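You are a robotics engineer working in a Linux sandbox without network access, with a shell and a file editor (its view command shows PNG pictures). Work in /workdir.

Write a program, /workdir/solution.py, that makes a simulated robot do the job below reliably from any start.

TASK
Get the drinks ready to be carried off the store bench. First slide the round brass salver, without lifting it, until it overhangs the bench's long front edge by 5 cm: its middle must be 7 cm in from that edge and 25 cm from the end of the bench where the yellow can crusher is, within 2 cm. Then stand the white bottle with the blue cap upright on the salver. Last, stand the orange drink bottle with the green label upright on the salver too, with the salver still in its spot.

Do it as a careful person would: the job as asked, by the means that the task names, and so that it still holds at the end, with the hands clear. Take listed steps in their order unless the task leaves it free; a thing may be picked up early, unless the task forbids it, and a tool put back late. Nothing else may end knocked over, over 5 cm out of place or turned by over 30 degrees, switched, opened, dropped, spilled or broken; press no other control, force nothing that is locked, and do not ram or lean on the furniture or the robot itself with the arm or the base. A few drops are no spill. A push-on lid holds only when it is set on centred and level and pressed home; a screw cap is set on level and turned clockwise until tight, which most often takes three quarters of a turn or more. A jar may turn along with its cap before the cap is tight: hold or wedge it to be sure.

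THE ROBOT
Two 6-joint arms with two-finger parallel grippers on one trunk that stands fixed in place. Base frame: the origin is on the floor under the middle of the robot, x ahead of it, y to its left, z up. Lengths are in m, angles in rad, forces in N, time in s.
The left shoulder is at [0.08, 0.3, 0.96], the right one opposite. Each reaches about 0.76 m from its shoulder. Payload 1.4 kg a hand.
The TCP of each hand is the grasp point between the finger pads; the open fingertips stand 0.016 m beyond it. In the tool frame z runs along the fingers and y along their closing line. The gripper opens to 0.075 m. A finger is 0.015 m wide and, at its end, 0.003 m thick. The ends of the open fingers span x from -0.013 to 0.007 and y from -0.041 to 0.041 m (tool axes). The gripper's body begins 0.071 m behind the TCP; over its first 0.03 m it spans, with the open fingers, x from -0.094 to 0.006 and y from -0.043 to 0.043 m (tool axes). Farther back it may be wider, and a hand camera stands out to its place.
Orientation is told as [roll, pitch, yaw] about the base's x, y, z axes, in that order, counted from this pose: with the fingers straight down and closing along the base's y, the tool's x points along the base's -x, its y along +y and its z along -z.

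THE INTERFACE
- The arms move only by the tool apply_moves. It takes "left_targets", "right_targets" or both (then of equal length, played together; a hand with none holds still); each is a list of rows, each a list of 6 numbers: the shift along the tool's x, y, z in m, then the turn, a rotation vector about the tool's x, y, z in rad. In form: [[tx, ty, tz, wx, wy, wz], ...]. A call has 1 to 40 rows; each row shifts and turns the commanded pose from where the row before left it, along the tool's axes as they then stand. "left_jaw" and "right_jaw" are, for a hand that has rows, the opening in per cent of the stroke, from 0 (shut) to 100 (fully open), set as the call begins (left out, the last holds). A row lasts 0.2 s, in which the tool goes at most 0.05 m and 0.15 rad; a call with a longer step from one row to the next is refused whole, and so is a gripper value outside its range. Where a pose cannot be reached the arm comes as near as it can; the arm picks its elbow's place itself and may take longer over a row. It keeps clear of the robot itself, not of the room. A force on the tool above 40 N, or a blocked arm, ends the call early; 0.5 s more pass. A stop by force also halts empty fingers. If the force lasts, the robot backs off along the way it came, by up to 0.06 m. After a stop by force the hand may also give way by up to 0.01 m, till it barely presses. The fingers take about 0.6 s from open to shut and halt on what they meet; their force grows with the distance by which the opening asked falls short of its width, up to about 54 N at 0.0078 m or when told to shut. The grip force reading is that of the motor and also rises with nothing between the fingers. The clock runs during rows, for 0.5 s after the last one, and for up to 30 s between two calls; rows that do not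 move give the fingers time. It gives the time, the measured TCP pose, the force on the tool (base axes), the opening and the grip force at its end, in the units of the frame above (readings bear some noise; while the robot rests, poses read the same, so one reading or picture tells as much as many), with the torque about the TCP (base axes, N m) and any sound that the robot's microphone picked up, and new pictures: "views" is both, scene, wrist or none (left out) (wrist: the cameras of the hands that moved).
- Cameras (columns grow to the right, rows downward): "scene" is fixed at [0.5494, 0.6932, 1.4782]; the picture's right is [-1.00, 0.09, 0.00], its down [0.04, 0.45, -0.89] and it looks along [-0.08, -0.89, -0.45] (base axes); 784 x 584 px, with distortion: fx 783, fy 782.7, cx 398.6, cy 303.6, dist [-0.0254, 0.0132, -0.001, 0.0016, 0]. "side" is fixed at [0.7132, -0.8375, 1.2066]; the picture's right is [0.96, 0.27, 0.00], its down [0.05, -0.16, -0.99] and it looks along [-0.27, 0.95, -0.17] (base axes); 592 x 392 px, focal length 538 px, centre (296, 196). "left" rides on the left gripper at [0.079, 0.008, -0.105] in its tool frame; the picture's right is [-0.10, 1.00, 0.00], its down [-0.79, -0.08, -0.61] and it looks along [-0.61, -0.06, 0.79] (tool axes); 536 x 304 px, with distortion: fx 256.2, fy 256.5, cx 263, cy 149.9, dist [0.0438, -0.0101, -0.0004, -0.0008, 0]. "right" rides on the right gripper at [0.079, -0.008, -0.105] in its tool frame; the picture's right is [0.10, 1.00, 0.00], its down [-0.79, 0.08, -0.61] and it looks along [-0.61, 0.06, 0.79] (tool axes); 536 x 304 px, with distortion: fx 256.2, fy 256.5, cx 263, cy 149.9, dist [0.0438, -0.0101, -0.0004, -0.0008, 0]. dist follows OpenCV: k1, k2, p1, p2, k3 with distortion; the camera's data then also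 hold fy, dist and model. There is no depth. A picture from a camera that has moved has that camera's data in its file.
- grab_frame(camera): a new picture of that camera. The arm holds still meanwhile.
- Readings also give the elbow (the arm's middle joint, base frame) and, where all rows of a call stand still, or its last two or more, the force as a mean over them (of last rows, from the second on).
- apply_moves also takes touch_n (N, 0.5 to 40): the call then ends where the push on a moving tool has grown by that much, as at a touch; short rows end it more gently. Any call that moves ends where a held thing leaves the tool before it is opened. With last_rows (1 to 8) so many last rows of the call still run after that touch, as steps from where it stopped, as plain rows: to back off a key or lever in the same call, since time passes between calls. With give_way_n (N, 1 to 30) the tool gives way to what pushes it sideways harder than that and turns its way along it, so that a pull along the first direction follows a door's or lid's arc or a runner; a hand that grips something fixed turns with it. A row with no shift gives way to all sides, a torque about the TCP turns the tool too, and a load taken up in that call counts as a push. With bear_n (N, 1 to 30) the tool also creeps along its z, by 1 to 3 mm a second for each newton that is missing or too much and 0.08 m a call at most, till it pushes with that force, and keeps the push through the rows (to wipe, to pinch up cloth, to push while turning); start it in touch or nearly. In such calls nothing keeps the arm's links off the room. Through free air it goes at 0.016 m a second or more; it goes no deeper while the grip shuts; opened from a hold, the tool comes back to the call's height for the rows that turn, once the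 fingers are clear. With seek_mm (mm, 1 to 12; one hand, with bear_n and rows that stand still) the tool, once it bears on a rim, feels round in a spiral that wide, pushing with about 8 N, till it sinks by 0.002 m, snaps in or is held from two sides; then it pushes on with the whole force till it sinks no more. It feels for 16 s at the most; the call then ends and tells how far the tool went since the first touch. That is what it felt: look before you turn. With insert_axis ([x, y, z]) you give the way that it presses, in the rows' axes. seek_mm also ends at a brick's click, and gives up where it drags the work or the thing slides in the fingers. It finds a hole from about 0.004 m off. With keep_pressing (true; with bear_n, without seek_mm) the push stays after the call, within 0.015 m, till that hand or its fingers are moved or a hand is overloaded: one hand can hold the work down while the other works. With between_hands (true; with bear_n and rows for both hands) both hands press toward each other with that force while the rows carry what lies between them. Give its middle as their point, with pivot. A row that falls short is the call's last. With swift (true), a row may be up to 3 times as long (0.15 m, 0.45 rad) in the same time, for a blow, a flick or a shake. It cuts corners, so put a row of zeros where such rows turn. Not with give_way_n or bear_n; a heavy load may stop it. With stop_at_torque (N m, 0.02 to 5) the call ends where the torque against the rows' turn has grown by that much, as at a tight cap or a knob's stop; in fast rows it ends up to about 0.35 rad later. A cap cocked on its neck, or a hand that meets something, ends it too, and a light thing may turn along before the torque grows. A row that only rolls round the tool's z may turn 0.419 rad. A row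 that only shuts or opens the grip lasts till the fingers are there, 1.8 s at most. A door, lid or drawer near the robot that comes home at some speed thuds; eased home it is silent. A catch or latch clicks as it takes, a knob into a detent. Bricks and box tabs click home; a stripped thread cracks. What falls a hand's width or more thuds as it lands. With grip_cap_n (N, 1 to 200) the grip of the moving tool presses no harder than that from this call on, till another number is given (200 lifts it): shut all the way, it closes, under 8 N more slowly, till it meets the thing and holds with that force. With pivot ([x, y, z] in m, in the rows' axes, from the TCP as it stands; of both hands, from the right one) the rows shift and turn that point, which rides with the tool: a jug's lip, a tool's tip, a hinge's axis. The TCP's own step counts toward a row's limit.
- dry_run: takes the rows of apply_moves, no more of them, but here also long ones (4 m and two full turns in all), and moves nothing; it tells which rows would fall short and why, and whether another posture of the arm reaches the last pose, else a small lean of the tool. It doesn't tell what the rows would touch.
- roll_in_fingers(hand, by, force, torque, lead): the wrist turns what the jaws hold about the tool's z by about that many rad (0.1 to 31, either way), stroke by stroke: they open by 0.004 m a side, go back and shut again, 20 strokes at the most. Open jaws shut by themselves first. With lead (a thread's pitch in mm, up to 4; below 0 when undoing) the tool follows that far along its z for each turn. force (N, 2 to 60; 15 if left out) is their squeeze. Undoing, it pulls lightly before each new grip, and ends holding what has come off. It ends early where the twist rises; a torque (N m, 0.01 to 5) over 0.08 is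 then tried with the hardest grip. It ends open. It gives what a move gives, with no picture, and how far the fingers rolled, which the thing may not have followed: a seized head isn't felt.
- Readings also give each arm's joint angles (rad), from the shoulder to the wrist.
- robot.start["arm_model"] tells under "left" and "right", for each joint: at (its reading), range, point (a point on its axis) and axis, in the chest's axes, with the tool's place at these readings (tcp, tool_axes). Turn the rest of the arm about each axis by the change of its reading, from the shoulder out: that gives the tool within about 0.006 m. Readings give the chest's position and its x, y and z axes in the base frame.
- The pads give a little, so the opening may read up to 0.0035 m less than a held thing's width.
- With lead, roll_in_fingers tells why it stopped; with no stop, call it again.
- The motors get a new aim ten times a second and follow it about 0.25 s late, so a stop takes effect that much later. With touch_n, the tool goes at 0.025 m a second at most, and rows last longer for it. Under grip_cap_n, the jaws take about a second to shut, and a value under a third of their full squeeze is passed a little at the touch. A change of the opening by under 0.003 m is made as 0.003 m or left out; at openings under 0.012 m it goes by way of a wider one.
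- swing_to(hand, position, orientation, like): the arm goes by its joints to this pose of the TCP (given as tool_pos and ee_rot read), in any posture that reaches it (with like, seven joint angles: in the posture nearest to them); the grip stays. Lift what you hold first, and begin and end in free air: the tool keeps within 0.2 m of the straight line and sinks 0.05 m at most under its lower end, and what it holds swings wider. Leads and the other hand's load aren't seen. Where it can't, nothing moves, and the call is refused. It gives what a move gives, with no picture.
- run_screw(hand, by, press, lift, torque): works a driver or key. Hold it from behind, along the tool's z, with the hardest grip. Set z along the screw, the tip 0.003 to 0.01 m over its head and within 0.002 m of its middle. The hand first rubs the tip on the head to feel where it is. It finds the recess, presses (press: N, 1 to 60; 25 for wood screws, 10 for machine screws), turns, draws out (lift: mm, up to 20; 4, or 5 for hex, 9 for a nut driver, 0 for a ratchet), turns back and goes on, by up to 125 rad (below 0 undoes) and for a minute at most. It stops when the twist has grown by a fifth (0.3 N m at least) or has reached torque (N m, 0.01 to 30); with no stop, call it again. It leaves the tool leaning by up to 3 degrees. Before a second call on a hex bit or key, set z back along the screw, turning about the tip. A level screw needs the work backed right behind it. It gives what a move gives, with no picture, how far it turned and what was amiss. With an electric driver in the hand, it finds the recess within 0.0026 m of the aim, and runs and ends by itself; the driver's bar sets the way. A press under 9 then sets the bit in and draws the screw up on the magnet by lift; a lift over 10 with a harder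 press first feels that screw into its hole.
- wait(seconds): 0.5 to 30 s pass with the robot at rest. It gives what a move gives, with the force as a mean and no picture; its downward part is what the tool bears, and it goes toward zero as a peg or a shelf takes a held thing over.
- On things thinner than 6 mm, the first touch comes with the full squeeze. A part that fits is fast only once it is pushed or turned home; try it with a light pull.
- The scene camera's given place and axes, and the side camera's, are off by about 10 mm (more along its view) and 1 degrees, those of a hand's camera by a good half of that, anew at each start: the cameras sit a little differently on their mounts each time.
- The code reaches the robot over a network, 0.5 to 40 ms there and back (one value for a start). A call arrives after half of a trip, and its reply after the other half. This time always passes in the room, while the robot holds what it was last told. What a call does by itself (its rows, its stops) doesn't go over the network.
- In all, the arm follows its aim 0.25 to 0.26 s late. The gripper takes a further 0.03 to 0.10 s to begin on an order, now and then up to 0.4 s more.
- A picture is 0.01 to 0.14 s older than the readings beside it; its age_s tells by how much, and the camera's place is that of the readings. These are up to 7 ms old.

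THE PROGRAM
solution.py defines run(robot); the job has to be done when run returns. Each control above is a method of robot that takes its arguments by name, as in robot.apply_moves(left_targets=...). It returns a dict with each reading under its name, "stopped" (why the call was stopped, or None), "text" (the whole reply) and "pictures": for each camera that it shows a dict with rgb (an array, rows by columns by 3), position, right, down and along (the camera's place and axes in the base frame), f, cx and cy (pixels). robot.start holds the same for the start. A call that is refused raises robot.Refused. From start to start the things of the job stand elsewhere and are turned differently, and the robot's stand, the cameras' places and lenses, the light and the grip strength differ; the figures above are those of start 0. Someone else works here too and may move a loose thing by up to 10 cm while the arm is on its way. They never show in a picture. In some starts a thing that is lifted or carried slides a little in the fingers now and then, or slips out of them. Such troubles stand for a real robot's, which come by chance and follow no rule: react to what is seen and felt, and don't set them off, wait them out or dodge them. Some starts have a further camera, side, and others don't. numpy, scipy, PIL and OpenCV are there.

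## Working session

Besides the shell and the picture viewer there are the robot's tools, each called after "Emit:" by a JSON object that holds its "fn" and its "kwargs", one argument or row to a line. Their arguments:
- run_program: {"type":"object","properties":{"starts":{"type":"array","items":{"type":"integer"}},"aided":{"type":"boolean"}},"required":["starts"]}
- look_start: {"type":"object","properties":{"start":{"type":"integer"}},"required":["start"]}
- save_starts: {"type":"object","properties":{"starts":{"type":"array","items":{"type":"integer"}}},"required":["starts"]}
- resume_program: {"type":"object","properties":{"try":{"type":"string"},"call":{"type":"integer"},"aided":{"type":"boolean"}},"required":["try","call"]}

Start 0 reads:
time: 0.0
left_tool_pos: [0.3972, 0.3021, 0.8846]
left_ee_rot: [0.005, 0.0, -0.002]
left_force: [0.0, 0.3, 0.2]
left_torque: [0.01, -0.01, 0.0]
left_finger_gap: 0.075
left_gripper_force: 0.1
left_joint angles: [-0.002, 0.466, 0.0, 1.628, 1.045, 1.576, -0.005]
left_elbow: [0.1989, 0.3002, 1.196]
right_tool_pos: [0.3047, -0.3019, 0.8841]
right_ee_rot: [-0.005, 0.001, 0.002]
right_force: [-0.3, -0.3, -0.5]
right_torque: [0.01, -0.03, -0.03]
right_finger_gap: 0.075
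right_gripper_force: 0.1
right_joint angles: [-0.003, 0.138, 0.0, 2.066, 0.937, 1.576, -0.005]
right_elbow: [0.1162, -0.3001, 1.2211]
chest position: [0.0001, 0.0, 0.9599]
chest axes: [[1.0, 0.0, 0.0], [0.0, 1.0, 0.0], [0.0, 0.0, 1.0]]
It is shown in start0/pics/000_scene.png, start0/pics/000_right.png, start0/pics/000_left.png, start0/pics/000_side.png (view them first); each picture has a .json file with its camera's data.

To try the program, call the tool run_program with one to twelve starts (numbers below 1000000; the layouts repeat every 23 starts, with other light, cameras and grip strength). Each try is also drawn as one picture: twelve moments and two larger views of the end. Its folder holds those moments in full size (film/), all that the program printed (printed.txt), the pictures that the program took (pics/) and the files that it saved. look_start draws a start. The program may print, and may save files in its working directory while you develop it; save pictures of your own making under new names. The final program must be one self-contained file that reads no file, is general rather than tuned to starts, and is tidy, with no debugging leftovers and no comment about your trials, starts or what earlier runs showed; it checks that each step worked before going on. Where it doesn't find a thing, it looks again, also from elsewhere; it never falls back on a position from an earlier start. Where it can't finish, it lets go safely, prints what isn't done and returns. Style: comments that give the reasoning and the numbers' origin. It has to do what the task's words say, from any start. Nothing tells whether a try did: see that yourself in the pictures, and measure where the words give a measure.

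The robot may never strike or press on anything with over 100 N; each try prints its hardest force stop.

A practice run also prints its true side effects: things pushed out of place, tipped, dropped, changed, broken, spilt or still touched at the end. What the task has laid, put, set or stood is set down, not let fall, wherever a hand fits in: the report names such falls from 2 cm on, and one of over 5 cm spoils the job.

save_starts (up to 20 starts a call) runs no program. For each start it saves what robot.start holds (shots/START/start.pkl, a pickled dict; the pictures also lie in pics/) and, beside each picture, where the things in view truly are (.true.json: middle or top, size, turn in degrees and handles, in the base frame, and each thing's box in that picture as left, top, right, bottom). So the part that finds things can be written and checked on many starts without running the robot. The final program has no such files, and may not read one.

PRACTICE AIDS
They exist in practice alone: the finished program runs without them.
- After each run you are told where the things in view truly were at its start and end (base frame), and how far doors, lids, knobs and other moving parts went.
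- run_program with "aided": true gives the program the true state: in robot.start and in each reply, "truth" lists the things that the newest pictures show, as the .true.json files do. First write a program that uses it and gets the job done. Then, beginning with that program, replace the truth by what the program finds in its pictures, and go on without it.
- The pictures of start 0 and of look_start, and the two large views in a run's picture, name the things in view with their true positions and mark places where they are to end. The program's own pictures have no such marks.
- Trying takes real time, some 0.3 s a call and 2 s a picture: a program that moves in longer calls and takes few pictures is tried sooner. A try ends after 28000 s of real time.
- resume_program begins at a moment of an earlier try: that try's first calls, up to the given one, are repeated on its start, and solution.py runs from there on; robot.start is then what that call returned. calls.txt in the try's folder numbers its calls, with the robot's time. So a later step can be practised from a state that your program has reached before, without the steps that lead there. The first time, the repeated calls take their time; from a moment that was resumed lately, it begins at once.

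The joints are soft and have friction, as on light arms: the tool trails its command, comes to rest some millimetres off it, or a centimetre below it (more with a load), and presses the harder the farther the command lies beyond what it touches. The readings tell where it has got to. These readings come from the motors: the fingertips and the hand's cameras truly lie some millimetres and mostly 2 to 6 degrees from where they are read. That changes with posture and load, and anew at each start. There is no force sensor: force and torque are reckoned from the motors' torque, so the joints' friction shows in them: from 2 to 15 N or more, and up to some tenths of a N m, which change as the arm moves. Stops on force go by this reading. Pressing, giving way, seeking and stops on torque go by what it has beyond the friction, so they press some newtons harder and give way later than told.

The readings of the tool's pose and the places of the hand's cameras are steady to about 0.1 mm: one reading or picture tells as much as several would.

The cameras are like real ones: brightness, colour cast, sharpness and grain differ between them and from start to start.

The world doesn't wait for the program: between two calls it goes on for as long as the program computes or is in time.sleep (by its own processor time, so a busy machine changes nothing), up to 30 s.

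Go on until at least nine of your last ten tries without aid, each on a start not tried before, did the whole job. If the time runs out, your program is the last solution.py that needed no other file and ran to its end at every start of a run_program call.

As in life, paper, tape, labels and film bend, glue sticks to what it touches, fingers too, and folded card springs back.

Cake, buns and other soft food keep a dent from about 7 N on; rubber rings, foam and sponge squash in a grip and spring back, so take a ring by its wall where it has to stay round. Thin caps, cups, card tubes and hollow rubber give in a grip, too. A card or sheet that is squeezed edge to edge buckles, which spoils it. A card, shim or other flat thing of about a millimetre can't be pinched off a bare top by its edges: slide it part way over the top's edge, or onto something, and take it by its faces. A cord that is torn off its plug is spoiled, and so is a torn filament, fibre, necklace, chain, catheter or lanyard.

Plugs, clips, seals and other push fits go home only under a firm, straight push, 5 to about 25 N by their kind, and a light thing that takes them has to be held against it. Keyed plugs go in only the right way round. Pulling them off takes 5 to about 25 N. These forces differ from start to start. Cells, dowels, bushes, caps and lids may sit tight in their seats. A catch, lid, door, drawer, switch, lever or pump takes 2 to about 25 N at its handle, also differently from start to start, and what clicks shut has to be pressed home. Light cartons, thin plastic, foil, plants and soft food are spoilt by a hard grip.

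```bash
cd /workdir; ls -laR . | head -50; for f in start0/pics/*.json; do echo $f; cat $f; echo; done; nproc; free -g; python3 -c "import cv2, scipy, numpy; print(cv2.__version__, scipy.__version__, numpy.__version__)"; pip list 2>/dev/null
```

```text
.:
total 16
drwxr-xr-x  4 agent agent 4096 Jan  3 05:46 .
drwxr-xr-x 22 root  root  4096 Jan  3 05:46 ..
drwxr-xr-x  2 agent agent 4096 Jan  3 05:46 pics
drwxr-xr-x  3 agent agent 4096 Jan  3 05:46 start0

./pics:
total 8
drwxr-xr-x 2 agent agent 4096 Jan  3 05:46 .
drwxr-xr-x 4 agent agent 4096 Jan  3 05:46 ..

./start0:
total 12
drwxr-xr-x 3 agent agent 4096 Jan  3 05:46 .
drwxr-xr-x 4 agent agent 4096 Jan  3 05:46 ..
drwxr-xr-x 2 agent agent 4096 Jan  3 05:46 pics

./start0/pics:
total 1500
drwxr-xr-x 2 agent agent   4096 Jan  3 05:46 .
drwxr-xr-x 3 agent agent   4096 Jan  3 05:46 ..
-rw-r--r-- 1 agent agent    276 Jan  1  1970 000_left.json
-rw-r--r-- 1 agent agent 264145 Jan  1  1970 000_left.png
-rw-r--r-- 1 agent agent    280 Jan  1  1970 000_right.json
-rw-r--r-- 1 agent agent 177356 Jan  1  1970 000_right.png
-rw-r--r-- 1 agent agent    276 Jan  1  1970 000_scene.json
-rw-r--r-- 1 agent agent 736271 Jan  1  1970 000_scene.png
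-rw-r--r-- 1 agent agent    198 Jan  1  1970 000_side.json
-rw-r--r-- 1 agent agent 327447 Jan  1  1970 000_side.png
start0/pics/000_left.json
{"position": [0.318, 0.3101, 0.9901], "right": [0.1011, 0.9949, 0.0055], "down": [0.7872, -0.0833, 0.611], "along": [0.6083, -0.0574, -0.7916], "f": 256.2, "cx": 263.0, "cy": 149.9, "fy": 256.5, "dist": [0.0438, -0.0101, -0.0004, -0.0008, 0], "model": "radial", "age_s": 0.04}
start0/pics/000_right.json
{"position": [0.2256, -0.3094, 0.9891], "right": [-0.0979, 0.9952, -0.0054], "down": [0.7893, 0.0809, 0.6087], "along": [0.6062, 0.0553, -0.7934], "f": 256.2, "cx": 263.0, "cy": 149.9, "fy": 256.5, "dist": [0.0438, -0.0101, -0.0004, -0.0008, 0], "model": "radial", "age_s": 0.052}
start0/pics/000_scene.json
{"position": [0.5494, 0.6932, 1.4782], "right": [-0.9957, 0.0923, 0.0], "down": [0.0418, 0.4512, -0.8914], "along": [-0.0823, -0.8876, -0.4532], "f": 783.0, "cx": 398.6, "cy": 303.6, "fy": 782.7, "dist": [-0.0254, 0.0132, -0.001, 0.0016, 0], "model": "radial", "age_s": 0.118}
start0/pics/000_side.json
{"position": [0.7132, -0.8375, 1.2066], "right": [0.9618, 0.2738, 0.0], "down": [0.0463, -0.1627, -0.9856], "along": [-0.2698, 0.9479, -0.1692], "f": 538.5, "cx": 296.0, "cy": 196.0, "age_s": 0.065}
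2
               total        used        free      shared  buff/cache   available
Mem:               3           0           3           0           0           3
Swap:              0           0           0
4.12.0 1.16.1 2.3.5
```

View /workdir/start0/pics/000_scene.png

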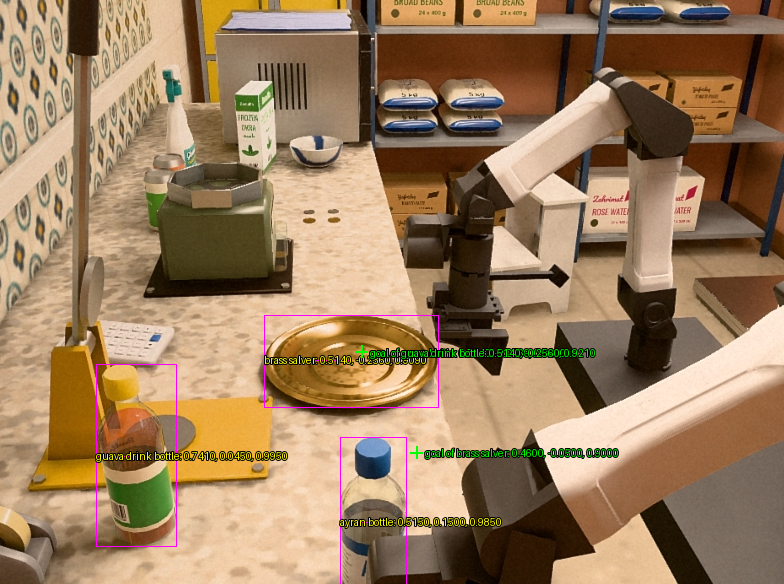

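View /workdir/start0/pics/000_right.png

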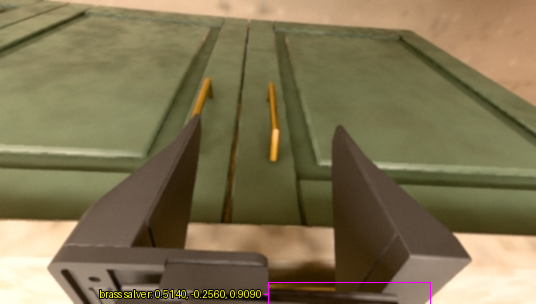

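View /workdir/start0/pics/000_left.png

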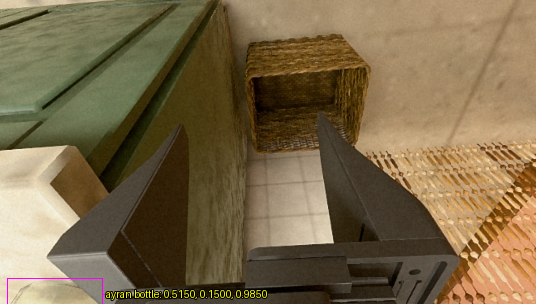

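View /workdir/start0/pics/000_side.png

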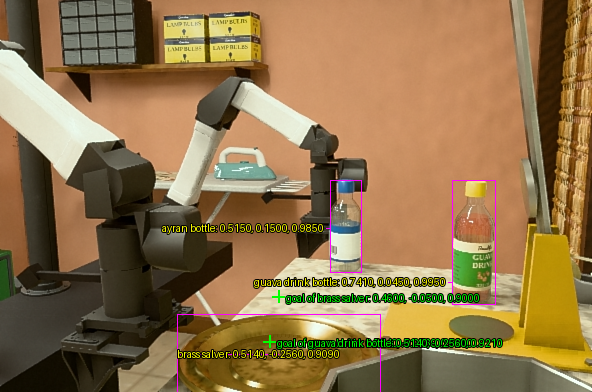

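Emit:
{"fn": "save_starts", "kwargs": {
  "starts": [0,1,2,3,4,5,6,7,8,9,10,11,12,13,14,15,16,17,18,19]
}}

```text
shots/0: start.pkl, pics/000_scene.true.json, pics/000_right.true.json, pics/000_left.true.json, pics/000_side.true.json
shots/1: start.pkl, pics/000_scene.true.json, pics/000_right.true.json, pics/000_left.true.json, pics/000_side.true.json
shots/2: start.pkl, pics/000_scene.true.json, pics/000_right.true.json, pics/000_left.true.json, pics/000_side.true.json
shots/3: start.pkl, pics/000_scene.true.json, pics/000_right.true.json, pics/000_left.true.json, pics/000_side.true.json
shots/4: start.pkl, pics/000_scene.true.json, pics/000_right.true.json, pics/000_left.true.json, pics/000_side.true.json
shots/5: start.pkl, pics/000_scene.true.json, pics/000_right.true.json, pics/000_left.true.json, pics/000_side.true.json
shots/6: start.pkl, pics/000_scene.true.json, pics/000_right.true.json, pics/000_left.true.json, pics/000_side.true.json
shots/7: start.pkl, pics/000_scene.true.json, pics/000_right.true.json, pics/000_left.true.json, pics/000_side.true.json
shots/8: start.pkl, pics/000_scene.true.json, pics/000_right.true.json, pics/000_left.true.json
shots/9: start.pkl, pics/000_scene.true.json, pics/000_right.true.json, pics/000_left.true.json, pics/000_side.true.json
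shots/10: start.pkl, pics/000_scene.true.json, pics/000_right.true.json, pics/000_left.true.json, pics/000_side.true.json
shots/11: start.pkl, pics/000_scene.true.json, pics/000_right.true.json, pics/000_left.true.json, pics/000_side.true.json
shots/12: start.pkl, pics/000_scene.true.json, pics/000_right.true.json, pics/000_left.true.json, pics/000_side.true.json
shots/13: start.pkl, pics/000_scene.true.json, pics/000_right.true.json, pics/000_left.true.json, pics/000_side.true.json
shots/14: start.pkl, pics/000_scene.true.json, pics/000_right.true.json, pics/000_left.true.json, pics/000_side.true.json
shots/15: start.pkl, pics/000_scene.true.json, pics/000_right.true.json, pics/000_left.true.json, pics/000_side.true.json
shots/16: start.pkl, pics/000_scene.true.json, pics/000_right.true.json, pics/000_left.true.json, pics/000_side.true.json
shots/17: start.pkl, pics/000_scene.true.json, pics/000_right.true.json, pics/000_left.true.json, pics/000_side.true.json
shots/18: start.pkl, pics/000_scene.true.json, pics/000_right.true.json, pics/000_left.true.json, pics/000_side.true.json
shots/19: start.pkl, pics/000_scene.true.json, pics/000_right.true.json, pics/000_left.true.json, pics/000_side.true.json
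```

Emit:
{"fn": "save_starts", "kwargs": {
  "starts": [20,21,22,23,24,25,26,27,28,29,30,31,32,33,34,35,36,37,38,39]
}}

```text
shots/20: start.pkl, pics/000_scene.true.json, pics/000_right.true.json, pics/000_left.true.json, pics/000_side.true.json
shots/21: start.pkl, pics/000_scene.true.json, pics/000_right.true.json, pics/000_left.true.json, pics/000_side.true.json
shots/22: start.pkl, pics/000_scene.true.json, pics/000_right.true.json, pics/000_left.true.json, pics/000_side.true.json
shots/23: start.pkl, pics/000_scene.true.json, pics/000_right.true.json, pics/000_left.true.json, pics/000_side.true.json
shots/24: start.pkl, pics/000_scene.true.json, pics/000_right.true.json, pics/000_left.true.json, pics/000_side.true.json
shots/25: start.pkl, pics/000_scene.true.json, pics/000_right.true.json, pics/000_left.true.json, pics/000_side.true.json
shots/26: start.pkl, pics/000_scene.true.json, pics/000_right.true.json, pics/000_left.true.json, pics/000_side.true.json
shots/27: start.pkl, pics/000_scene.true.json, pics/000_right.true.json, pics/000_left.true.json, pics/000_side.true.json
shots/28: start.pkl, pics/000_scene.true.json, pics/000_right.true.json, pics/000_left.true.json, pics/000_side.true.json
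shots/29: start.pkl, pics/000_scene.true.json, pics/000_right.true.json, pics/000_left.true.json, pics/000_side.true.json
shots/30: start.pkl, pics/000_scene.true.json, pics/000_right.true.json, pics/000_left.true.json, pics/000_side.true.json
shots/31: start.pkl, pics/000_scene.true.json, pics/000_right.true.json, pics/000_left.true.json, pics/000_side.true.json
shots/32: start.pkl, pics/000_scene.true.json, pics/000_right.true.json, pics/000_left.true.json, pics/000_side.true.json
shots/33: start.pkl, pics/000_scene.true.json, pics/000_right.true.json, pics/000_left.true.json, pics/000_side.true.json
shots/34: start.pkl, pics/000_scene.true.json, pics/000_right.true.json, pics/000_left.true.json, pics/000_side.true.json
shots/35: start.pkl, pics/000_scene.true.json, pics/000_right.true.json, pics/000_left.true.json, pics/000_side.true.json
shots/36: start.pkl, pics/000_scene.true.json, pics/000_right.true.json, pics/000_left.true.json, pics/000_side.true.json
shots/37: start.pkl, pics/000_scene.true.json, pics/000_right.true.json, pics/000_left.true.json, pics/000_side.true.json
shots/38: start.pkl, pics/000_scene.true.json, pics/000_right.true.json, pics/000_left.true.json, pics/000_side.true.json
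shots/39: start.pkl, pics/000_scene.true.json, pics/000_right.true.json, pics/000_left.true.json, pics/000_side.true.json
```

```bash
cd /workdir; ls shots/0/pics; cat shots/0/pics/000_scene.true.json; echo; python3 -c "
import pickle, pprint
s=pickle.load(open('shots/0/start.pkl','rb'))
for k,v in s.items():
    if k=='pictures':
        for c,p in v.items(): print(c,{a:(b if a!='rgb' else b.shape) for a,b in p.items()})
    else: print(k, ':', v)
"
```

```text
000_left.json
000_left.png
000_left.true.json
000_right.json
000_right.png
000_right.true.json
000_scene.json
000_scene.png
000_scene.true.json
000_side.json
000_side.png
000_side.true.json
{"time_s": 0.0, "things": [{"name": "brass salver", "centre": [0.514, -0.256, 0.909], "size": [0.237, 0.237, 0.018], "yaw": 177.0, "tilt": 0, "foot_top_z": [0.9, 0.918], "box": [264, 315, 438, 407]}, {"name": "ayran bottle", "centre": [0.515, 0.15, 0.985], "size": [0.058, 0.055, 0.17], "yaw": -146.0, "tilt": 0, "foot_top_z": [0.9, 1.07], "box": [340, 437, 406, 610]}, {"name": "guava drink bottle", "centre": [0.741, 0.045, 0.995], "size": [0.06, 0.057, 0.19], "yaw": 37.0, "tilt": 0, "foot_top_z": [0.9, 1.09], "box": [96, 364, 176, 546]}]}
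stopped : None
text : time: 0.0
left_tool_pos: [0.3972, 0.3021, 0.8846]
left_ee_rot: [0.005, 0.0, -0.002]
left_force: [0.0, 0.3, 0.2]
left_torque: [0.01, -0.01, 0.0]
left_finger_gap: 0.075
left_gripper_force: 0.1
left_joint angles: [-0.002, 0.466, 0.0, 1.628, 1.045, 1.576, -0.005]
left_elbow: [0.1989, 0.3002, 1.196]
right_tool_pos: [0.3047, -0.3019, 0.8841]
right_ee_rot: [-0.005, 0.001, 0.002]
right_force: [-0.3, -0.3, -0.5]
right_torque: [0.01, -0.03, -0.03]
right_finger_gap: 0.075
right_gripper_force: 0.1
right_joint angles: [-0.003, 0.138, 0.0, 2.066, 0.937, 1.576, -0.005]
right_elbow: [0.1162, -0.3001, 1.2211]
chest position: [0.0001, 0.0, 0.9599]
chest axes: [[1.0, 0.0, 0.0], [0.0, 1.0, 0.0], [0.0, 0.0, 1.0]]
time : 0.0
left_tool_pos : [0.3972, 0.3021, 0.8846]
left_ee_rot : [0.005, 0.0, -0.002]
left_force : [0.0, 0.3, 0.2]
left_torque : [0.01, -0.01, 0.0]
left_finger_gap : 0.075
left_gripper_force : 0.1
left_joint angles : [-0.002, 0.466, 0.0, 1.628, 1.045, 1.576, -0.005]
left_elbow : [0.1989, 0.3002, 1.196]
right_tool_pos : [0.3047, -0.3019, 0.8841]
right_ee_rot : [-0.005, 0.001, 0.002]
right_force : [-0.3, -0.3, -0.5]
right_torque : [0.01, -0.03, -0.03]
right_finger_gap : 0.075
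right_gripper_force : 0.1
right_joint angles : [-0.003, 0.138, 0.0, 2.066, 0.937, 1.576, -0.005]
right_elbow : [0.1162, -0.3001, 1.2211]
chest position : [0.0001, 0.0, 0.9599]
chest axes : [[1.0, 0.0, 0.0], [0.0, 1.0, 0.0], [0.0, 0.0, 1.0]]
scene {'position': array([0.5494, 0.6932, 1.4782]), 'right': array([-0.9957,  0.0923,  0.    ]), 'down': array([ 0.0418,  0.4512, -0.8914]), 'along': array([-0.0823, -0.8876, -0.4532]), 'f': 783.0, 'cx': 398.6, 'cy': 303.6, 'fy': 782.7, 'dist': array([-0.0254,  0.0132, -0.001 ,  0.0016,  0.    ]), 'model': 'radial', 'age_s': 0.118, 'rgb': (584, 784, 3)}
right {'position': array([ 0.2256, -0.3094,  0.9891]), 'right': array([-0.0979,  0.9952, -0.0054]), 'down': array([0.7893, 0.0809, 0.6087]), 'along': array([ 0.6062,  0.0553, -0.7934]), 'f': 256.2, 'cx': 263.0, 'cy': 149.9, 'fy': 256.5, 'dist': array([ 0.0438, -0.0101, -0.0004, -0.0008,  0.    ]), 'model': 'radial', 'age_s': 0.052, 'rgb': (304, 536, 3)}
left {'position': array([0.318 , 0.3101, 0.9901]), 'right': array([0.1011, 0.9949, 0.0055]), 'down': array([ 0.7872, -0.0833,  0.611 ]), 'along': array([ 0.6083, -0.0574, -0.7916]), 'f': 256.2, 'cx': 263.0, 'cy': 149.9, 'fy': 256.5, 'dist': array([ 0.0438, -0.0101, -0.0004, -0.0008,  0.    ]), 'model': 'radial', 'age_s': 0.04, 'rgb': (304, 536, 3)}
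side {'position': array([ 0.7132, -0.8375,  1.2066]), 'right': array([0.9618, 0.2738, 0.    ]), 'down': array([ 0.0463, -0.1627, -0.9856]), 'along': array([-0.2698,  0.9479, -0.1692]), 'f': 538.5, 'cx': 296.0, 'cy': 196.0, 'age_s': 0.065, 'rgb': (392, 592, 3)}
arm_model : {'left': {'at': [-0.00262, 0.46688, 0.0, 1.62839, 1.0458, 1.57638, -0.00524], 'range': [[-2.58309, 3.01942], [-1.53589, 2.05949], [0.0, 0.0], [0.03491, 3.05433], [-1.53589, 1.53589], [0.03491, 3.10669], [-2.05949, 2.05949]], 'point': [[0.06, 0.3, -0.0409], [0.08, 0.3, 0.0], [0.08, 0.3, 0.0], [0.1988, 0.3003, 0.2357], [0.4409, 0.301, 0.165], [0.4805, 0.3011, 0.091], [0.441, 0.3012, 0.0557]], 'axis': [[0.0, 0.0, -1.0], [-0.0026, 1.0, 0.0], [0.0, 0.0, 0.0], [-0.0026, 1.0, 0.0], [-0.0026, 1.0, 0.0], [1.0, 0.0026, 0.0005], [-0.0005, -0.0056, 1.0]], 'slides': [False, False, False, False, False, False, False], 'tcp': [0.3971, 0.302, -0.0753], 'tool_axes': [[-1.0, 0.0026, -0.0005], [0.0026, 1.0, 0.0056], [0.0005, 0.0056, -1.0]]}, 'right': {'at': [-0.00419, 0.13875, 0.0, 2.06717, 0.93794, 1.57638, -0.00576], 'range': [[-2.58309, 3.01942], [-1.53589, 2.05949], [0.0, 0.0], [0.03491, 3.05433], [-1.53589, 1.53589], [0.03491, 3.10669], [-2.05949, 2.05949]], 'point': [[0.06, -0.3, -0.0409], [0.08, -0.3001, 0.0], [0.08, -0.3001, 0.0], [0.1165, -0.3002, 0.2615], [0.3493, -0.3012, 0.1644], [0.3887, -0.3014, 0.0903], [0.3491, -0.3014, 0.0551]], 'axis': [[0.0, 0.0, 1.0], [0.0042, 1.0, 0.0], [0.0, 0.0, 0.0], [0.0042, 1.0, 0.0], [0.0042, 1.0, 0.0], [-1.0, 0.0042, 0.0022], [-0.0023, -0.0056, -1.0]], 'slides': [False, False, False, False, False, False, False], 'tcp': [0.3048, -0.3022, -0.0758], 'tool_axes': [[-1.0, -0.0015, 0.0023], [-0.0015, 1.0, -0.0056], [-0.0023, -0.0056, -1.0]]}}
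```

```bash
cd /workdir; cat > summ.py <<'E'
import pickle, json, numpy as np, cv2,sys
for i in range(40):
    s=pickle.load(open(f'shots/{i}/start.pkl','rb'))
    th={}
    import glob
    for f in glob.glob(f'shots/{i}/pics/*.true.json'):
        for t in json.load(open(f))['things']: th[t['name']]=t
    p=s['pictures']['scene']
    print(i,'cam',p['position'].round(2),p['along'].round(2),p['f'],p['rgb'].shape[:2],'L',np.round(s['left_tool_pos'],2),'R',np.round(s['right_tool_pos'],2),s['chest position'], s['pictures']['left']['rgb'].shape[:2], s['pictures']['left']['f'])
    print('    ',[(k[:5],t['centre'],t['size']) for k,t in sorted(th.items())])
E
python3 summ.py
python3 -c "
import cv2,numpy as np
for k in range(4):
    ims=[cv2.resize(cv2.imread(f'shots/{i}/pics/000_scene.png'),(640,477)) for i in range(k*6,k*6+6)]
    for i,m in enumerate(ims): cv2.putText(m,str(k*6+i),(5,25),0,1,(0,0,255),2)
    cv2.imwrite(f'pics/m{k}.jpg',np.vstack([np.hstack(ims[:3]),np.hstack(ims[3:])]))
"
```

```text
0 cam [0.55 0.69 1.48] [-0.08 -0.89 -0.45] 783.0 (584, 784) L [0.4  0.3  0.88] R [ 0.3  -0.3   0.88] [0.0001, 0.0, 0.9599] (304, 536) 256.2
     [('ayran', [0.515, 0.15, 0.985], [0.058, 0.055, 0.17]), ('brass', [0.514, -0.256, 0.909], [0.237, 0.237, 0.018]), ('guava', [0.741, 0.045, 0.995], [0.06, 0.057, 0.19])]
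1 cam [ 0.73 -0.56  1.6 ] [-0.32  0.64 -0.7 ] 590.1 (584, 784) L [0.31 0.3  0.89] R [ 0.3  -0.3   0.88] [0.0002, 0.0002, 0.9601] (304, 536) 256.2
     [('ayran', [0.441, 0.244, 0.985], [0.058, 0.055, 0.17]), ('brass', [0.51, -0.145, 0.909], [0.237, 0.237, 0.018]), ('guava', [0.677, 0.144, 0.995], [0.06, 0.057, 0.19])]
2 cam [ 0.46 -0.69  1.56] [ 0.02  0.85 -0.53] 783.0 (584, 784) L [0.3  0.25 0.88] R [ 0.31 -0.3   0.89] [-0.0, 0.0002, 0.9601] (304, 536) 256.2Traceback (most recent call last):
  File "/workdir/summ.py", line 10, in <module>
    print('    ',[(k[:5],t['centre'],t['size']) for k,t in sorted(th.items())])
                                     ~^^^^^^^^
KeyError: 'size'
```

View /workdir/pics/m0.jpg

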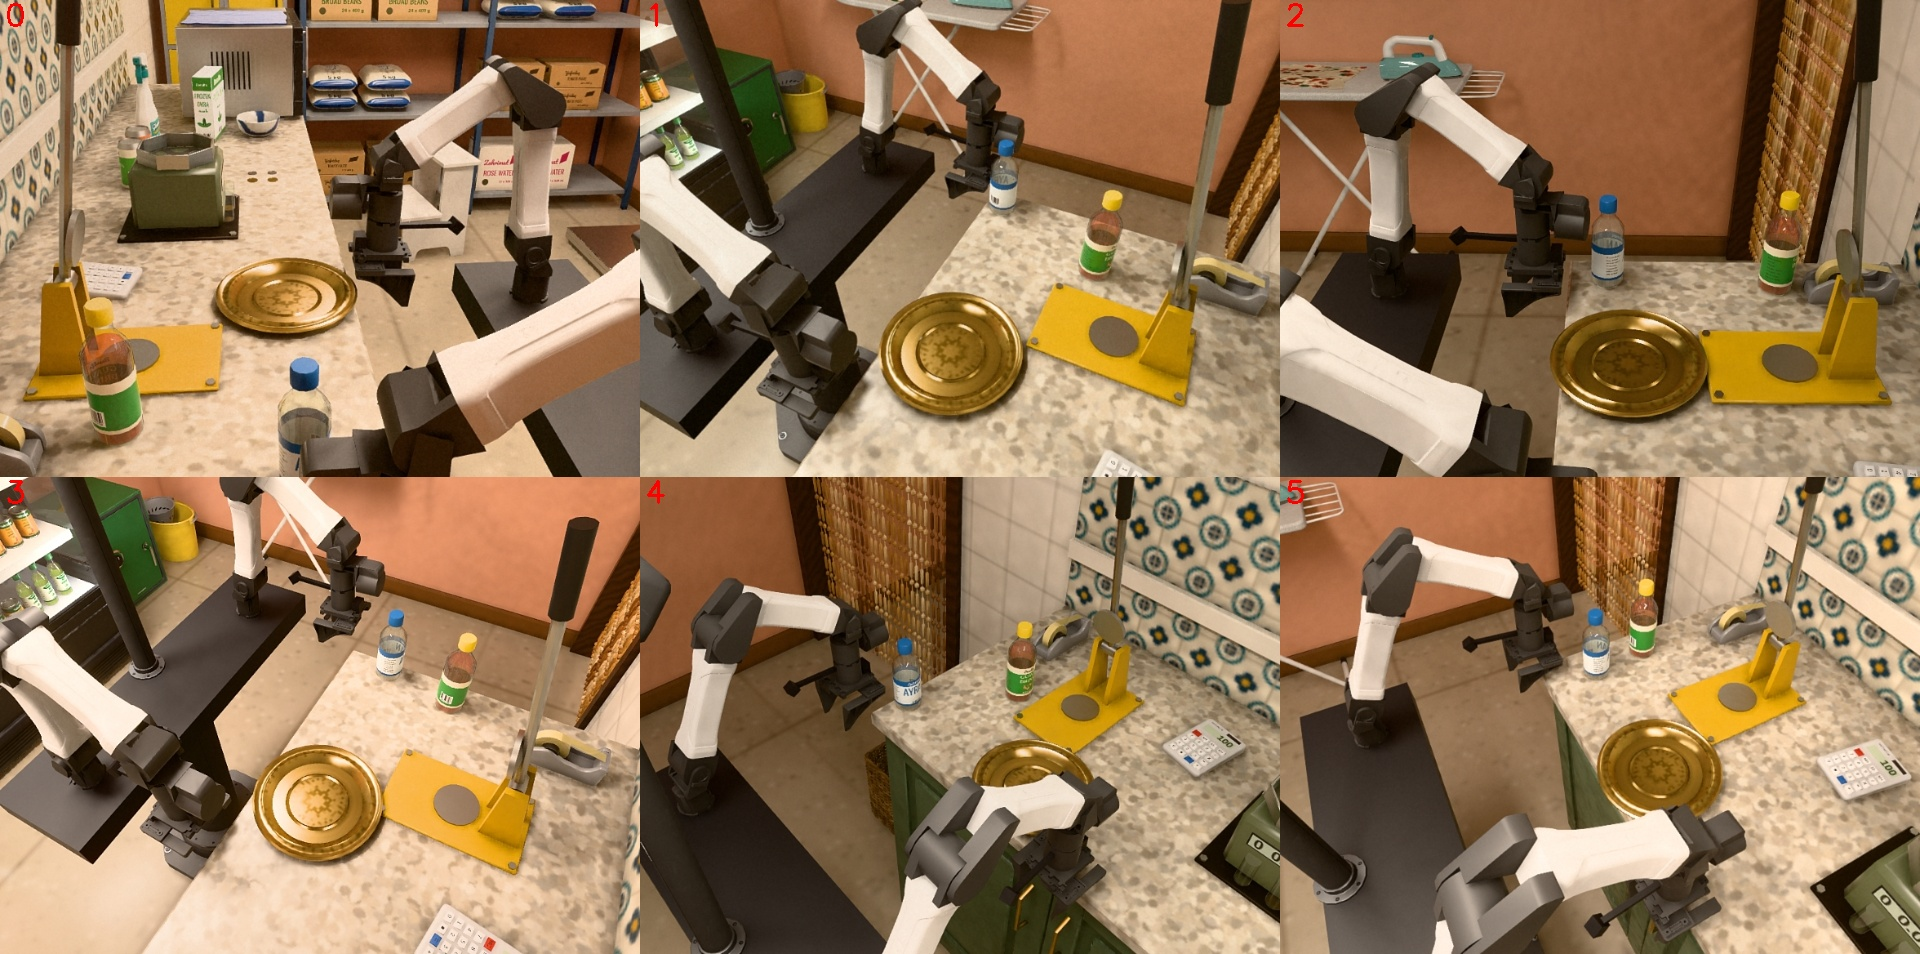

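```bash
cd /workdir; cat > summ.py <<'E'
import pickle, json, numpy as np, cv2,sys
for i in range(40):
    s=pickle.load(open(f'shots/{i}/start.pkl','rb'))
    th={}
    import glob
    for f in glob.glob(f'shots/{i}/pics/*.true.json'):
        for t in json.load(open(f))['things']:
            if 'size' in t or t['name'] not in th: th[t['name']]=t
    p=s['pictures']['scene']
    print(i,'cam',p['position'].round(2),p['along'].round(2),p['f'],'L',np.round(s['left_tool_pos'],2),'R',np.round(s['right_tool_pos'],2), s['pictures']['side']['position'].round(2) if 'side' in s['pictures'] else None)
    print('    ',[(k[:5],t.get('centre')) for k,t in sorted(th.items())])
E
python3 summ.py; cat shots/2/pics/*.true.json
```

```text
0 cam [0.55 0.69 1.48] [-0.08 -0.89 -0.45] 783.0 L [0.4  0.3  0.88] R [ 0.3  -0.3   0.88] [ 0.71 -0.84  1.21]
     [('ayran', [0.515, 0.15, 0.985]), ('brass', [0.514, -0.256, 0.909]), ('guava', [0.741, 0.045, 0.995])]
1 cam [ 0.73 -0.56  1.6 ] [-0.32  0.64 -0.7 ] 590.1 L [0.31 0.3  0.89] R [ 0.3  -0.3   0.88] [ 0.51 -1.15  1.24]
     [('ayran', [0.441, 0.244, 0.985]), ('brass', [0.51, -0.145, 0.909]), ('guava', [0.677, 0.144, 0.995])]
2 cam [ 0.46 -0.69  1.56] [ 0.02  0.85 -0.53] 783.0 L [0.3  0.25 0.88] R [ 0.31 -0.3   0.89] [0.66 0.78 1.42]
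     [('ayran', [0.471, 0.28, 0.985]), ('brass', [0.503, 0.053, 0.909]), ('guava', [0.775, 0.263, 0.995]), ('store', [0.433, -0.44, 0.483]), ('two-u', [0.52, -0.67, 0.901])]
3 cam [ 0.72 -0.52  1.67] [-0.29  0.55 -0.78] 567.1 L [0.3  0.3  0.89] R [ 0.3  -0.3   0.88] [0.77 0.7  1.39]
     [('ayran', [0.506, 0.213, 0.985]), ('brass', [0.518, -0.157, 0.909]), ('guava', [0.659, 0.185, 0.995])]
4 cam [-0.08 -0.63  1.85] [ 0.47  0.53 -0.71] 783.0 L [0.4  0.3  0.88] R [ 0.4  -0.3   0.88] [0.9  0.66 1.34]
     [('ayran', [0.53, 0.216, 0.985]), ('brass', [0.558, -0.136, 0.909]), ('guava', [0.736, 0.077, 0.995])]
5 cam [ 0.23 -0.48  1.66] [ 0.29  0.56 -0.78] 567.5 L [0.4  0.3  0.89] R [ 0.39 -0.3   0.89] [ 0.6  -1.14  1.24]
     [('ayran', [0.564, 0.215, 0.985]), ('brass', [0.55, -0.083, 0.909]), ('guava', [0.693, 0.233, 0.995])]
6 cam [ 0.67 -0.63  1.54] [-0.27  0.72 -0.64] 627.5 L [0.31 0.3  0.88] R [ 0.31 -0.3   0.88] [ 0.52 -1.54  1.39]
     [('ayran', [0.502, 0.213, 0.985]), ('brass', [0.491, -0.14, 0.909]), ('guava', [0.654, 0.074, 0.995])]
7 cam [ 0.22 -0.64  1.54] [ 0.28  0.78 -0.56] 774.4 L [0.31 0.3  0.88] R [ 0.3  -0.3   0.88] [0.88 0.71 1.19]
     [('ayran', [0.537, 0.264, 0.985]), ('brass', [0.5, -0.112, 0.909]), ('guava', [0.704, 0.148, 0.995])]
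8 cam [ 0.65 -0.74  1.27] [-0.31  0.91 -0.27] 783.0 L [0.31 0.3  0.88] R [ 0.31 -0.3   0.88] None
     [('ayran', [0.593, 0.193, 0.985]), ('brass', [0.464, -0.154, 0.909]), ('guava', [0.618, 0.275, 0.995])]
9 cam [ 0.03 -0.42  1.66] [ 0.58  0.48 -0.66] 783.0 L [0.4  0.3  0.89] R [ 0.31 -0.3   0.88] [ 0.07 -1.48  1.51]
     [('ayran', [0.585, 0.205, 0.985]), ('brass', [0.524, -0.181, 0.909]), ('guava', [0.675, 0.144, 0.995]), ('store', None)]
10 cam [ 0.67 -1.    1.66] [-0.17  0.85 -0.5 ] 783.0 L [0.31 0.3  0.89] R [ 0.31 -0.3   0.88] [0.73 0.73 1.35]
     [('ayran', [0.459, 0.233, 0.985]), ('brass', [0.493, -0.032, 0.909]), ('guava', [0.685, 0.263, 0.995])]
11 cam [ 0.63 -0.58  1.61] [-0.22  0.66 -0.72] 591.3 L [0.31 0.3  0.89] R [ 0.31 -0.3   0.88] [0.36 1.14 1.31]
     [('ayran', [0.644, 0.277, 0.985]), ('brass', [0.506, -0.162, 0.909]), ('guava', [0.63, 0.135, 0.995])]
12 cam [ 0.78 -0.68  1.49] [-0.33  0.73 -0.6 ] 592.3 L [0.4  0.3  0.88] R [ 0.31 -0.3   0.88] [ 0.68 -1.56  1.4 ]
     [('ayran', [0.509, 0.2, 0.985]), ('brass', [0.516, -0.204, 0.909]), ('guava', [0.743, 0.218, 0.995])]
13 cam [ 0.17 -0.49  1.68] [ 0.3   0.55 -0.78] 553.7 L [0.3  0.3  0.89] R [ 0.31 -0.3   0.88] [ 0.72 -0.78  1.26]
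     [('ayran', [0.497, 0.247, 0.985]), ('brass', [0.504, -0.077, 0.909]), ('guava', [0.731, 0.199, 0.995])]
14 cam [ 0.06 -0.53  1.59] [ 0.36  0.62 -0.7 ] 590.0 L [0.38 0.41 0.89] R [ 0.31 -0.3   0.88] [ 0.75 -0.69  1.26]
     [('ayran', [0.394, 0.246, 0.985]), ('brass', [0.461, -0.109, 0.909]), ('guava', [0.61, 0.146, 0.995])]
15 cam [ 0.48 -0.71  1.53] [ 0.    0.85 -0.52] 783.0 L [0.31 0.3  0.88] R [ 0.31 -0.3   0.88] [ 0.29 -1.98  1.69]
     [('ayran', [0.601, 0.317, 0.985]), ('brass', [0.505, -0.001, 0.909]), ('guava', [0.775, 0.284, 0.995]), ('store', None), ('store', [0.433, -0.44, 0.483]), ('two-u', [0.52, -0.67, 0.901])]
16 cam [ 0.67 -0.56  1.61] [-0.27  0.67 -0.69] 660.2 L [0.31 0.3  0.89] R [ 0.31 -0.3   0.88] [ 0.68 -1.1   1.33]
     [('ayran', [0.493, 0.25, 0.985]), ('brass', [0.5, -0.083, 0.909]), ('guava', [0.61, 0.231, 0.995])]
17 cam [ 0.65 -0.79  1.23] [-0.14  0.96 -0.25] 733.9 L [0.4  0.3  0.89] R [ 0.4  -0.3   0.88] [-0.29  1.31  1.37]
     [('ayran', [0.476, 0.075, 0.985]), ('brass', [0.56, -0.148, 0.909]), ('guava', [0.771, 0.112, 0.995]), ('store', [0.483, -0.12, 0.483])]
18 cam [ 0.72 -0.44  1.71] [-0.35  0.48 -0.81] 553.2 L [0.38 0.41 0.89] R [ 0.31 -0.3   0.88] [ 0.82 -1.07  1.29]
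     [('ayran', [0.428, 0.254, 0.985]), ('brass', [0.458, -0.161, 0.909]), ('guava', [0.591, 0.251, 0.995])]
19 cam [ 0.48 -0.63  1.6 ] [-0.06  0.77 -0.64] 751.9 L [0.31 0.3  0.89] R [ 0.31 -0.3   0.88] [0.83 0.69 1.3 ]
     [('ayran', [0.53, 0.233, 0.985]), ('brass', [0.5, -0.055, 0.909]), ('guava', [0.641, 0.207, 0.995])]
20 cam [ 0.37 -0.7   1.51] [ 0.1   0.8  -0.59] 694.1 L [0.4  0.3  0.89] R [ 0.31 -0.3   0.88] [ 0.38 -1.56  1.32]
     [('ayran', [0.53, 0.113, 0.985]), ('brass', [0.522, -0.2, 0.91]), ('guava', [0.695, 0.084, 0.995])]
21 cam [-0.24 -0.9   2.16] [ 0.41  0.58 -0.71] 783.0 L [0.4  0.3  0.89] R [ 0.31 -0.3   0.88] [ 0.69 -0.78  1.25]
     [('ayran', [0.441, 0.189, 0.985]), ('brass', [0.499, -0.067, 0.909]), ('guava', [0.741, 0.162, 0.995]), ('store', None)]
22 cam [ 0.71 -0.56  1.6 ] [-0.31  0.67 -0.68] 700.8 L [0.31 0.3  0.89] R [ 0.31 -0.3   0.88] [-0.26  0.88  1.37]
     [('ayran', [0.514, 0.219, 0.985]), ('brass', [0.458, -0.084, 0.909]), ('guava', [0.67, 0.121, 0.995])]
23 cam [ 0.08 -0.42  1.69] [ 0.49  0.46 -0.74] 751.9 L [0.4  0.3  0.89] R [ 0.3  -0.3   0.88] [-0.97 -2.15  1.86]
     [('ayran', [0.515, 0.15, 0.985]), ('brass', [0.514, -0.256, 0.909]), ('guava', [0.741, 0.045, 0.995]), ('store', None)]
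24 cam [ 0.17 -0.5   1.67] [ 0.28  0.57 -0.78] 559.8 L [0.31 0.3  0.89] R [ 0.3  -0.3   0.88] [ 0.55 -0.81  1.2 ]
     [('ayran', [0.441, 0.244, 0.985]), ('brass', [0.51, -0.145, 0.909]), ('guava', [0.677, 0.144, 0.995])]
25 cam [ 0.25 -0.62  1.59] [ 0.21  0.71 -0.67] 541.7 L [0.3  0.24 0.89] R [ 0.31 -0.3   0.89] [ 0.59 -1.14  1.4 ]
     [('ayran', [0.471, 0.28, 0.985]), ('brass', [0.503, 0.053, 0.909]), ('guava', [0.775, 0.263, 0.995]), ('store', [0.433, -0.44, 0.483])]
26 cam [ 0.67 -0.69  1.48] [-0.25  0.77 -0.58] 612.9 L [0.3  0.3  0.89] R [ 0.3  -0.3   0.88] [0.91 0.64 1.35]
     [('ayran', [0.506, 0.213, 0.985]), ('brass', [0.518, -0.157, 0.909]), ('guava', [0.659, 0.185, 0.995])]
27 cam [ 0.4  -0.58  1.62] [ 0.12  0.71 -0.7 ] 673.2 L [0.4  0.3  0.88] R [ 0.4  -0.3   0.88] [ 0.41 -1.12  1.35]
     [('ayran', [0.53, 0.216, 0.985]), ('brass', [0.558, -0.136, 0.909]), ('guava', [0.736, 0.077, 0.995])]
28 cam [ 0.37 -0.5   1.69] [ 0.13  0.65 -0.75] 751.3 L [0.4  0.3  0.89] R [ 0.39 -0.3   0.88] [ 0.69 -1.07  1.44]
     [('ayran', [0.564, 0.215, 0.985]), ('brass', [0.55, -0.083, 0.909]), ('guava', [0.693, 0.233, 0.995])]
29 cam [ 0.7  -0.65  1.51] [-0.31  0.73 -0.61] 635.5 L [0.31 0.3  0.89] R [ 0.31 -0.3   0.88] [ 0.85 -1.5   1.3 ]
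     [('ayran', [0.502, 0.213, 0.985]), ('brass', [0.491, -0.14, 0.909]), ('guava', [0.654, 0.074, 0.995])]
30 cam [ 0.3  -0.73  1.98] [ 0.12  0.64 -0.76] 783.0 L [0.31 0.3  0.88] R [ 0.31 -0.3   0.88] [0.64 0.74 1.4 ]
     [('ayran', [0.537, 0.264, 0.985]), ('brass', [0.5, -0.112, 0.909]), ('guava', [0.704, 0.148, 0.995])]
31 cam [ 0.63 -0.64  1.51] [-0.27  0.72 -0.63] 627.7 L [0.31 0.3  0.88] R [ 0.31 -0.3   0.88] [-0.14  1.02  1.25]
     [('ayran', [0.593, 0.193, 0.985]), ('brass', [0.464, -0.154, 0.909]), ('guava', [0.618, 0.275, 0.995]), ('store', None)]
32 cam [ 0.43 -0.64  1.61] [ 0.02  0.72 -0.69] 622.9 L [0.4  0.3  0.89] R [ 0.31 -0.3   0.88] [ 0.74 -1.14  1.28]
     [('ayran', [0.585, 0.205, 0.985]), ('brass', [0.524, -0.181, 0.909]), ('guava', [0.675, 0.144, 0.995])]
33 cam [ 0.73 -0.47  1.7 ] [-0.29  0.58 -0.76] 723.8 L [0.31 0.3  0.89] R [ 0.31 -0.3   0.88] [ 0.71 -1.1   1.4 ]
     [('ayran', [0.459, 0.233, 0.985]), ('brass', [0.493, -0.032, 0.909]), ('guava', [0.685, 0.263, 0.995])]
34 cam [ 0.37 -0.67  1.53] [ 0.09  0.8  -0.59] 653.9 L [0.31 0.3  0.88] R [ 0.31 -0.3   0.88] [ 0.08 -1.46  1.52]
     [('ayran', [0.644, 0.277, 0.985]), ('brass', [0.506, -0.162, 0.909]), ('guava', [0.63, 0.135, 0.995]), ('store', None)]
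35 cam [ 0.42 -1.01  1.72] [ 0.04  0.81 -0.59] 783.0 L [0.4  0.3  0.89] R [ 0.31 -0.3   0.88] [0.88 0.64 1.4 ]
     [('ayran', [0.509, 0.2, 0.985]), ('brass', [0.516, -0.204, 0.909]), ('guava', [0.743, 0.218, 0.995])]
36 cam [ 0.58 -0.51  1.73] [-0.12  0.6  -0.79] 661.0 L [0.3  0.3  0.89] R [ 0.31 -0.3   0.88] [0.53 0.8  1.32]
     [('ayran', [0.497, 0.247, 0.985]), ('brass', [0.504, -0.077, 0.909]), ('guava', [0.731, 0.199, 0.995])]
37 cam [ 0.8  -0.67  1.93] [-0.32  0.56 -0.76] 783.0 L [0.38 0.41 0.89] R [ 0.31 -0.3   0.88] [ 0.56 -0.76  1.2 ]
     [('ayran', [0.394, 0.246, 0.985]), ('brass', [0.461, -0.109, 0.909]), ('guava', [0.61, 0.146, 0.995])]
38 cam [ 0.37 -0.57  1.68] [ 0.11  0.73 -0.68] 778.8 L [0.31 0.3  0.88] R [ 0.31 -0.3   0.88] [ 0.75 -1.13  1.35]
     [('ayran', [0.601, 0.317, 0.985]), ('brass', [0.505, -0.001, 0.909]), ('guava', [0.775, 0.284, 0.995]), ('store', [0.433, -0.44, 0.483])]
39 cam [ 0.52 -1.01  1.64] [-0.08  0.86 -0.5 ] 783.0 L [0.31 0.3  0.89] R [ 0.31 -0.3   0.88] [0.92 0.57 1.38]
     [('ayran', [0.493, 0.25, 0.985]), ('brass', [0.5, -0.083, 0.909]), ('guava', [0.61, 0.231, 0.995])]
{"time_s": 0.0, "things": [{"name": "brass salver", "centre": [0.503, 0.053, 0.909], "size": [0.237, 0.237, 0.018], "yaw": 174.0, "tilt": 0, "foot_top_z": [0.9, 0.918], "box": [-17, 297, 108, 310]}, {"name": "ayran bottle", "centre": [0.471, 0.28, 0.985], "size": [0.058, 0.055, 0.17], "yaw": 125.0, "tilt": 0, "foot_top_z": [0.9, 1.07]}, {"name": "guava drink bottle", "centre": [0.775, 0.263, 0.995], "size": [0.06, 0.057, 0.19], "yaw": 73.0, "tilt": 0, "foot_top_z": [0.9, 1.09]}, {"name": "two-unit coin", "centre": [0.52, -0.67, 0.901], "size": [0.026, 0.026, 0.002], "yaw": 90.0, "tilt": 0, "foot_top_z": [0.9, 0.902]}, {"name": "store bench door 2", "centre": [0.433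, -0.44, 0.483], "handles": [[0.392, -0.227, 0.69]], "moves": "turns", "axis": [0.0, 0.0, 1.0], "pivot": [0.424, -0.698, 0.5], "now": 0.0, "shut_open": [0.0, 88.0], "box": [-17, 47, 130, 159]}]}{"time_s": 0.0, "things": [{"name": "brass salver", "centre": [0.503, 0.053, 0.909], "size": [0.237, 0.237, 0.018], "yaw": 174.0, "tilt": 0, "foot_top_z": [0.9, 0.918]}, {"name": "ayran bottle", "centre": [0.471, 0.28, 0.985], "size": [0.058, 0.055, 0.17], "yaw": 125.0, "tilt": 0, "foot_top_z": [0.9, 1.07]}, {"name": "guava drink bottle", "centre": [0.775, 0.263, 0.995], "size": [0.06, 0.057, 0.19], "yaw": 73.0, "tilt": 0, "foot_top_z": [0.9, 1.09]}, {"name": "two-unit coin", "centre": [0.52, -0.67, 0.901], "size": [0.026, 0.026, 0.002], "yaw": 90.0, "tilt": 0, "foot_top_z": [0.9, 0.902]}, {"name": "store bench door 2", "centre": [0.433, -0.44, 0.483], "handles": [[0.392, -0.227, 0.69]], "moves": "turns", "axis": [0.0, 0.0, 1.0], "pivot": [0.424, -0.698, 0.5], "now": 0.0, "shut_open": [0.0, 88.0], "box": [-17, 33, 333, 237]}]}{"time_s": 0.0, "things": [{"name": "brass salver", "centre": [0.503, 0.053, 0.909], "size": [0.237, 0.237, 0.018], "yaw": 174.0, "tilt": 0, "foot_top_z": [0.9, 0.918], "box": [330, 379, 524, 511]}, {"name": "ayran bottle", "centre": [0.471, 0.28, 0.985], "size": [0.058, 0.055, 0.17], "yaw": 125.0, "tilt": 0, "foot_top_z": [0.9, 1.07], "box": [382, 239, 422, 353]}, {"name": "guava drink bottle", "centre": [0.775, 0.263, 0.995], "size": [0.06, 0.057, 0.19], "yaw": 73.0, "tilt": 0, "foot_top_z": [0.9, 1.09], "box": [585, 233, 640, 362]}, {"name": "two-unit coin", "centre": [0.52, -0.67, 0.901], "size": [0.026, 0.026, 0.002], "yaw": 90.0, "tilt": 0, "foot_top_z": [0.9, 0.902]}, {"name": "store bench door 2", "centre": [0.433, -0.44, 0.483], "handles": [[0.392, -0.227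, 0.69]], "moves": "turns", "axis": [0.0, 0.0, 1.0], "pivot": [0.424, -0.698, 0.5], "now": 0.0, "shut_open": [0.0, 88.0]}]}{"time_s": 0.0, "things": [{"name": "brass salver", "centre": [0.503, 0.053, 0.909], "size": [0.237, 0.237, 0.018], "yaw": 174.0, "tilt": 0, "foot_top_z": [0.9, 0.918], "box": [251, 238, 394, 324]}, {"name": "ayran bottle", "centre": [0.471, 0.28, 0.985], "size": [0.058, 0.055, 0.17], "yaw": 125.0, "tilt": 0, "foot_top_z": [0.9, 1.07], "box": [360, 266, 413, 392]}, {"name": "guava drink bottle", "centre": [0.775, 0.263, 0.995], "size": [0.06, 0.057, 0.19], "yaw": 73.0, "tilt": 0, "foot_top_z": [0.9, 1.09], "box": [100, 263, 165, 392]}, {"name": "two-unit coin", "centre": [0.52, -0.67, 0.901], "size": [0.026, 0.026, 0.002], "yaw": 90.0, "tilt": 0, "foot_top_z": [0.9, 0.902], "box": [264, 134, 274, 138]}, {"name": "store bench door 2", "centre": [0.433, -0.44, 0.483], "handles": [[0.392, -0.227, 0.69]], "moves": "turns", "axis": [0.0, 0.0, 1.0], "pivot": [0.424, -0.698, 0.5], "now": 0.0, "shut_open": [0.0, 88.0]}]}
```

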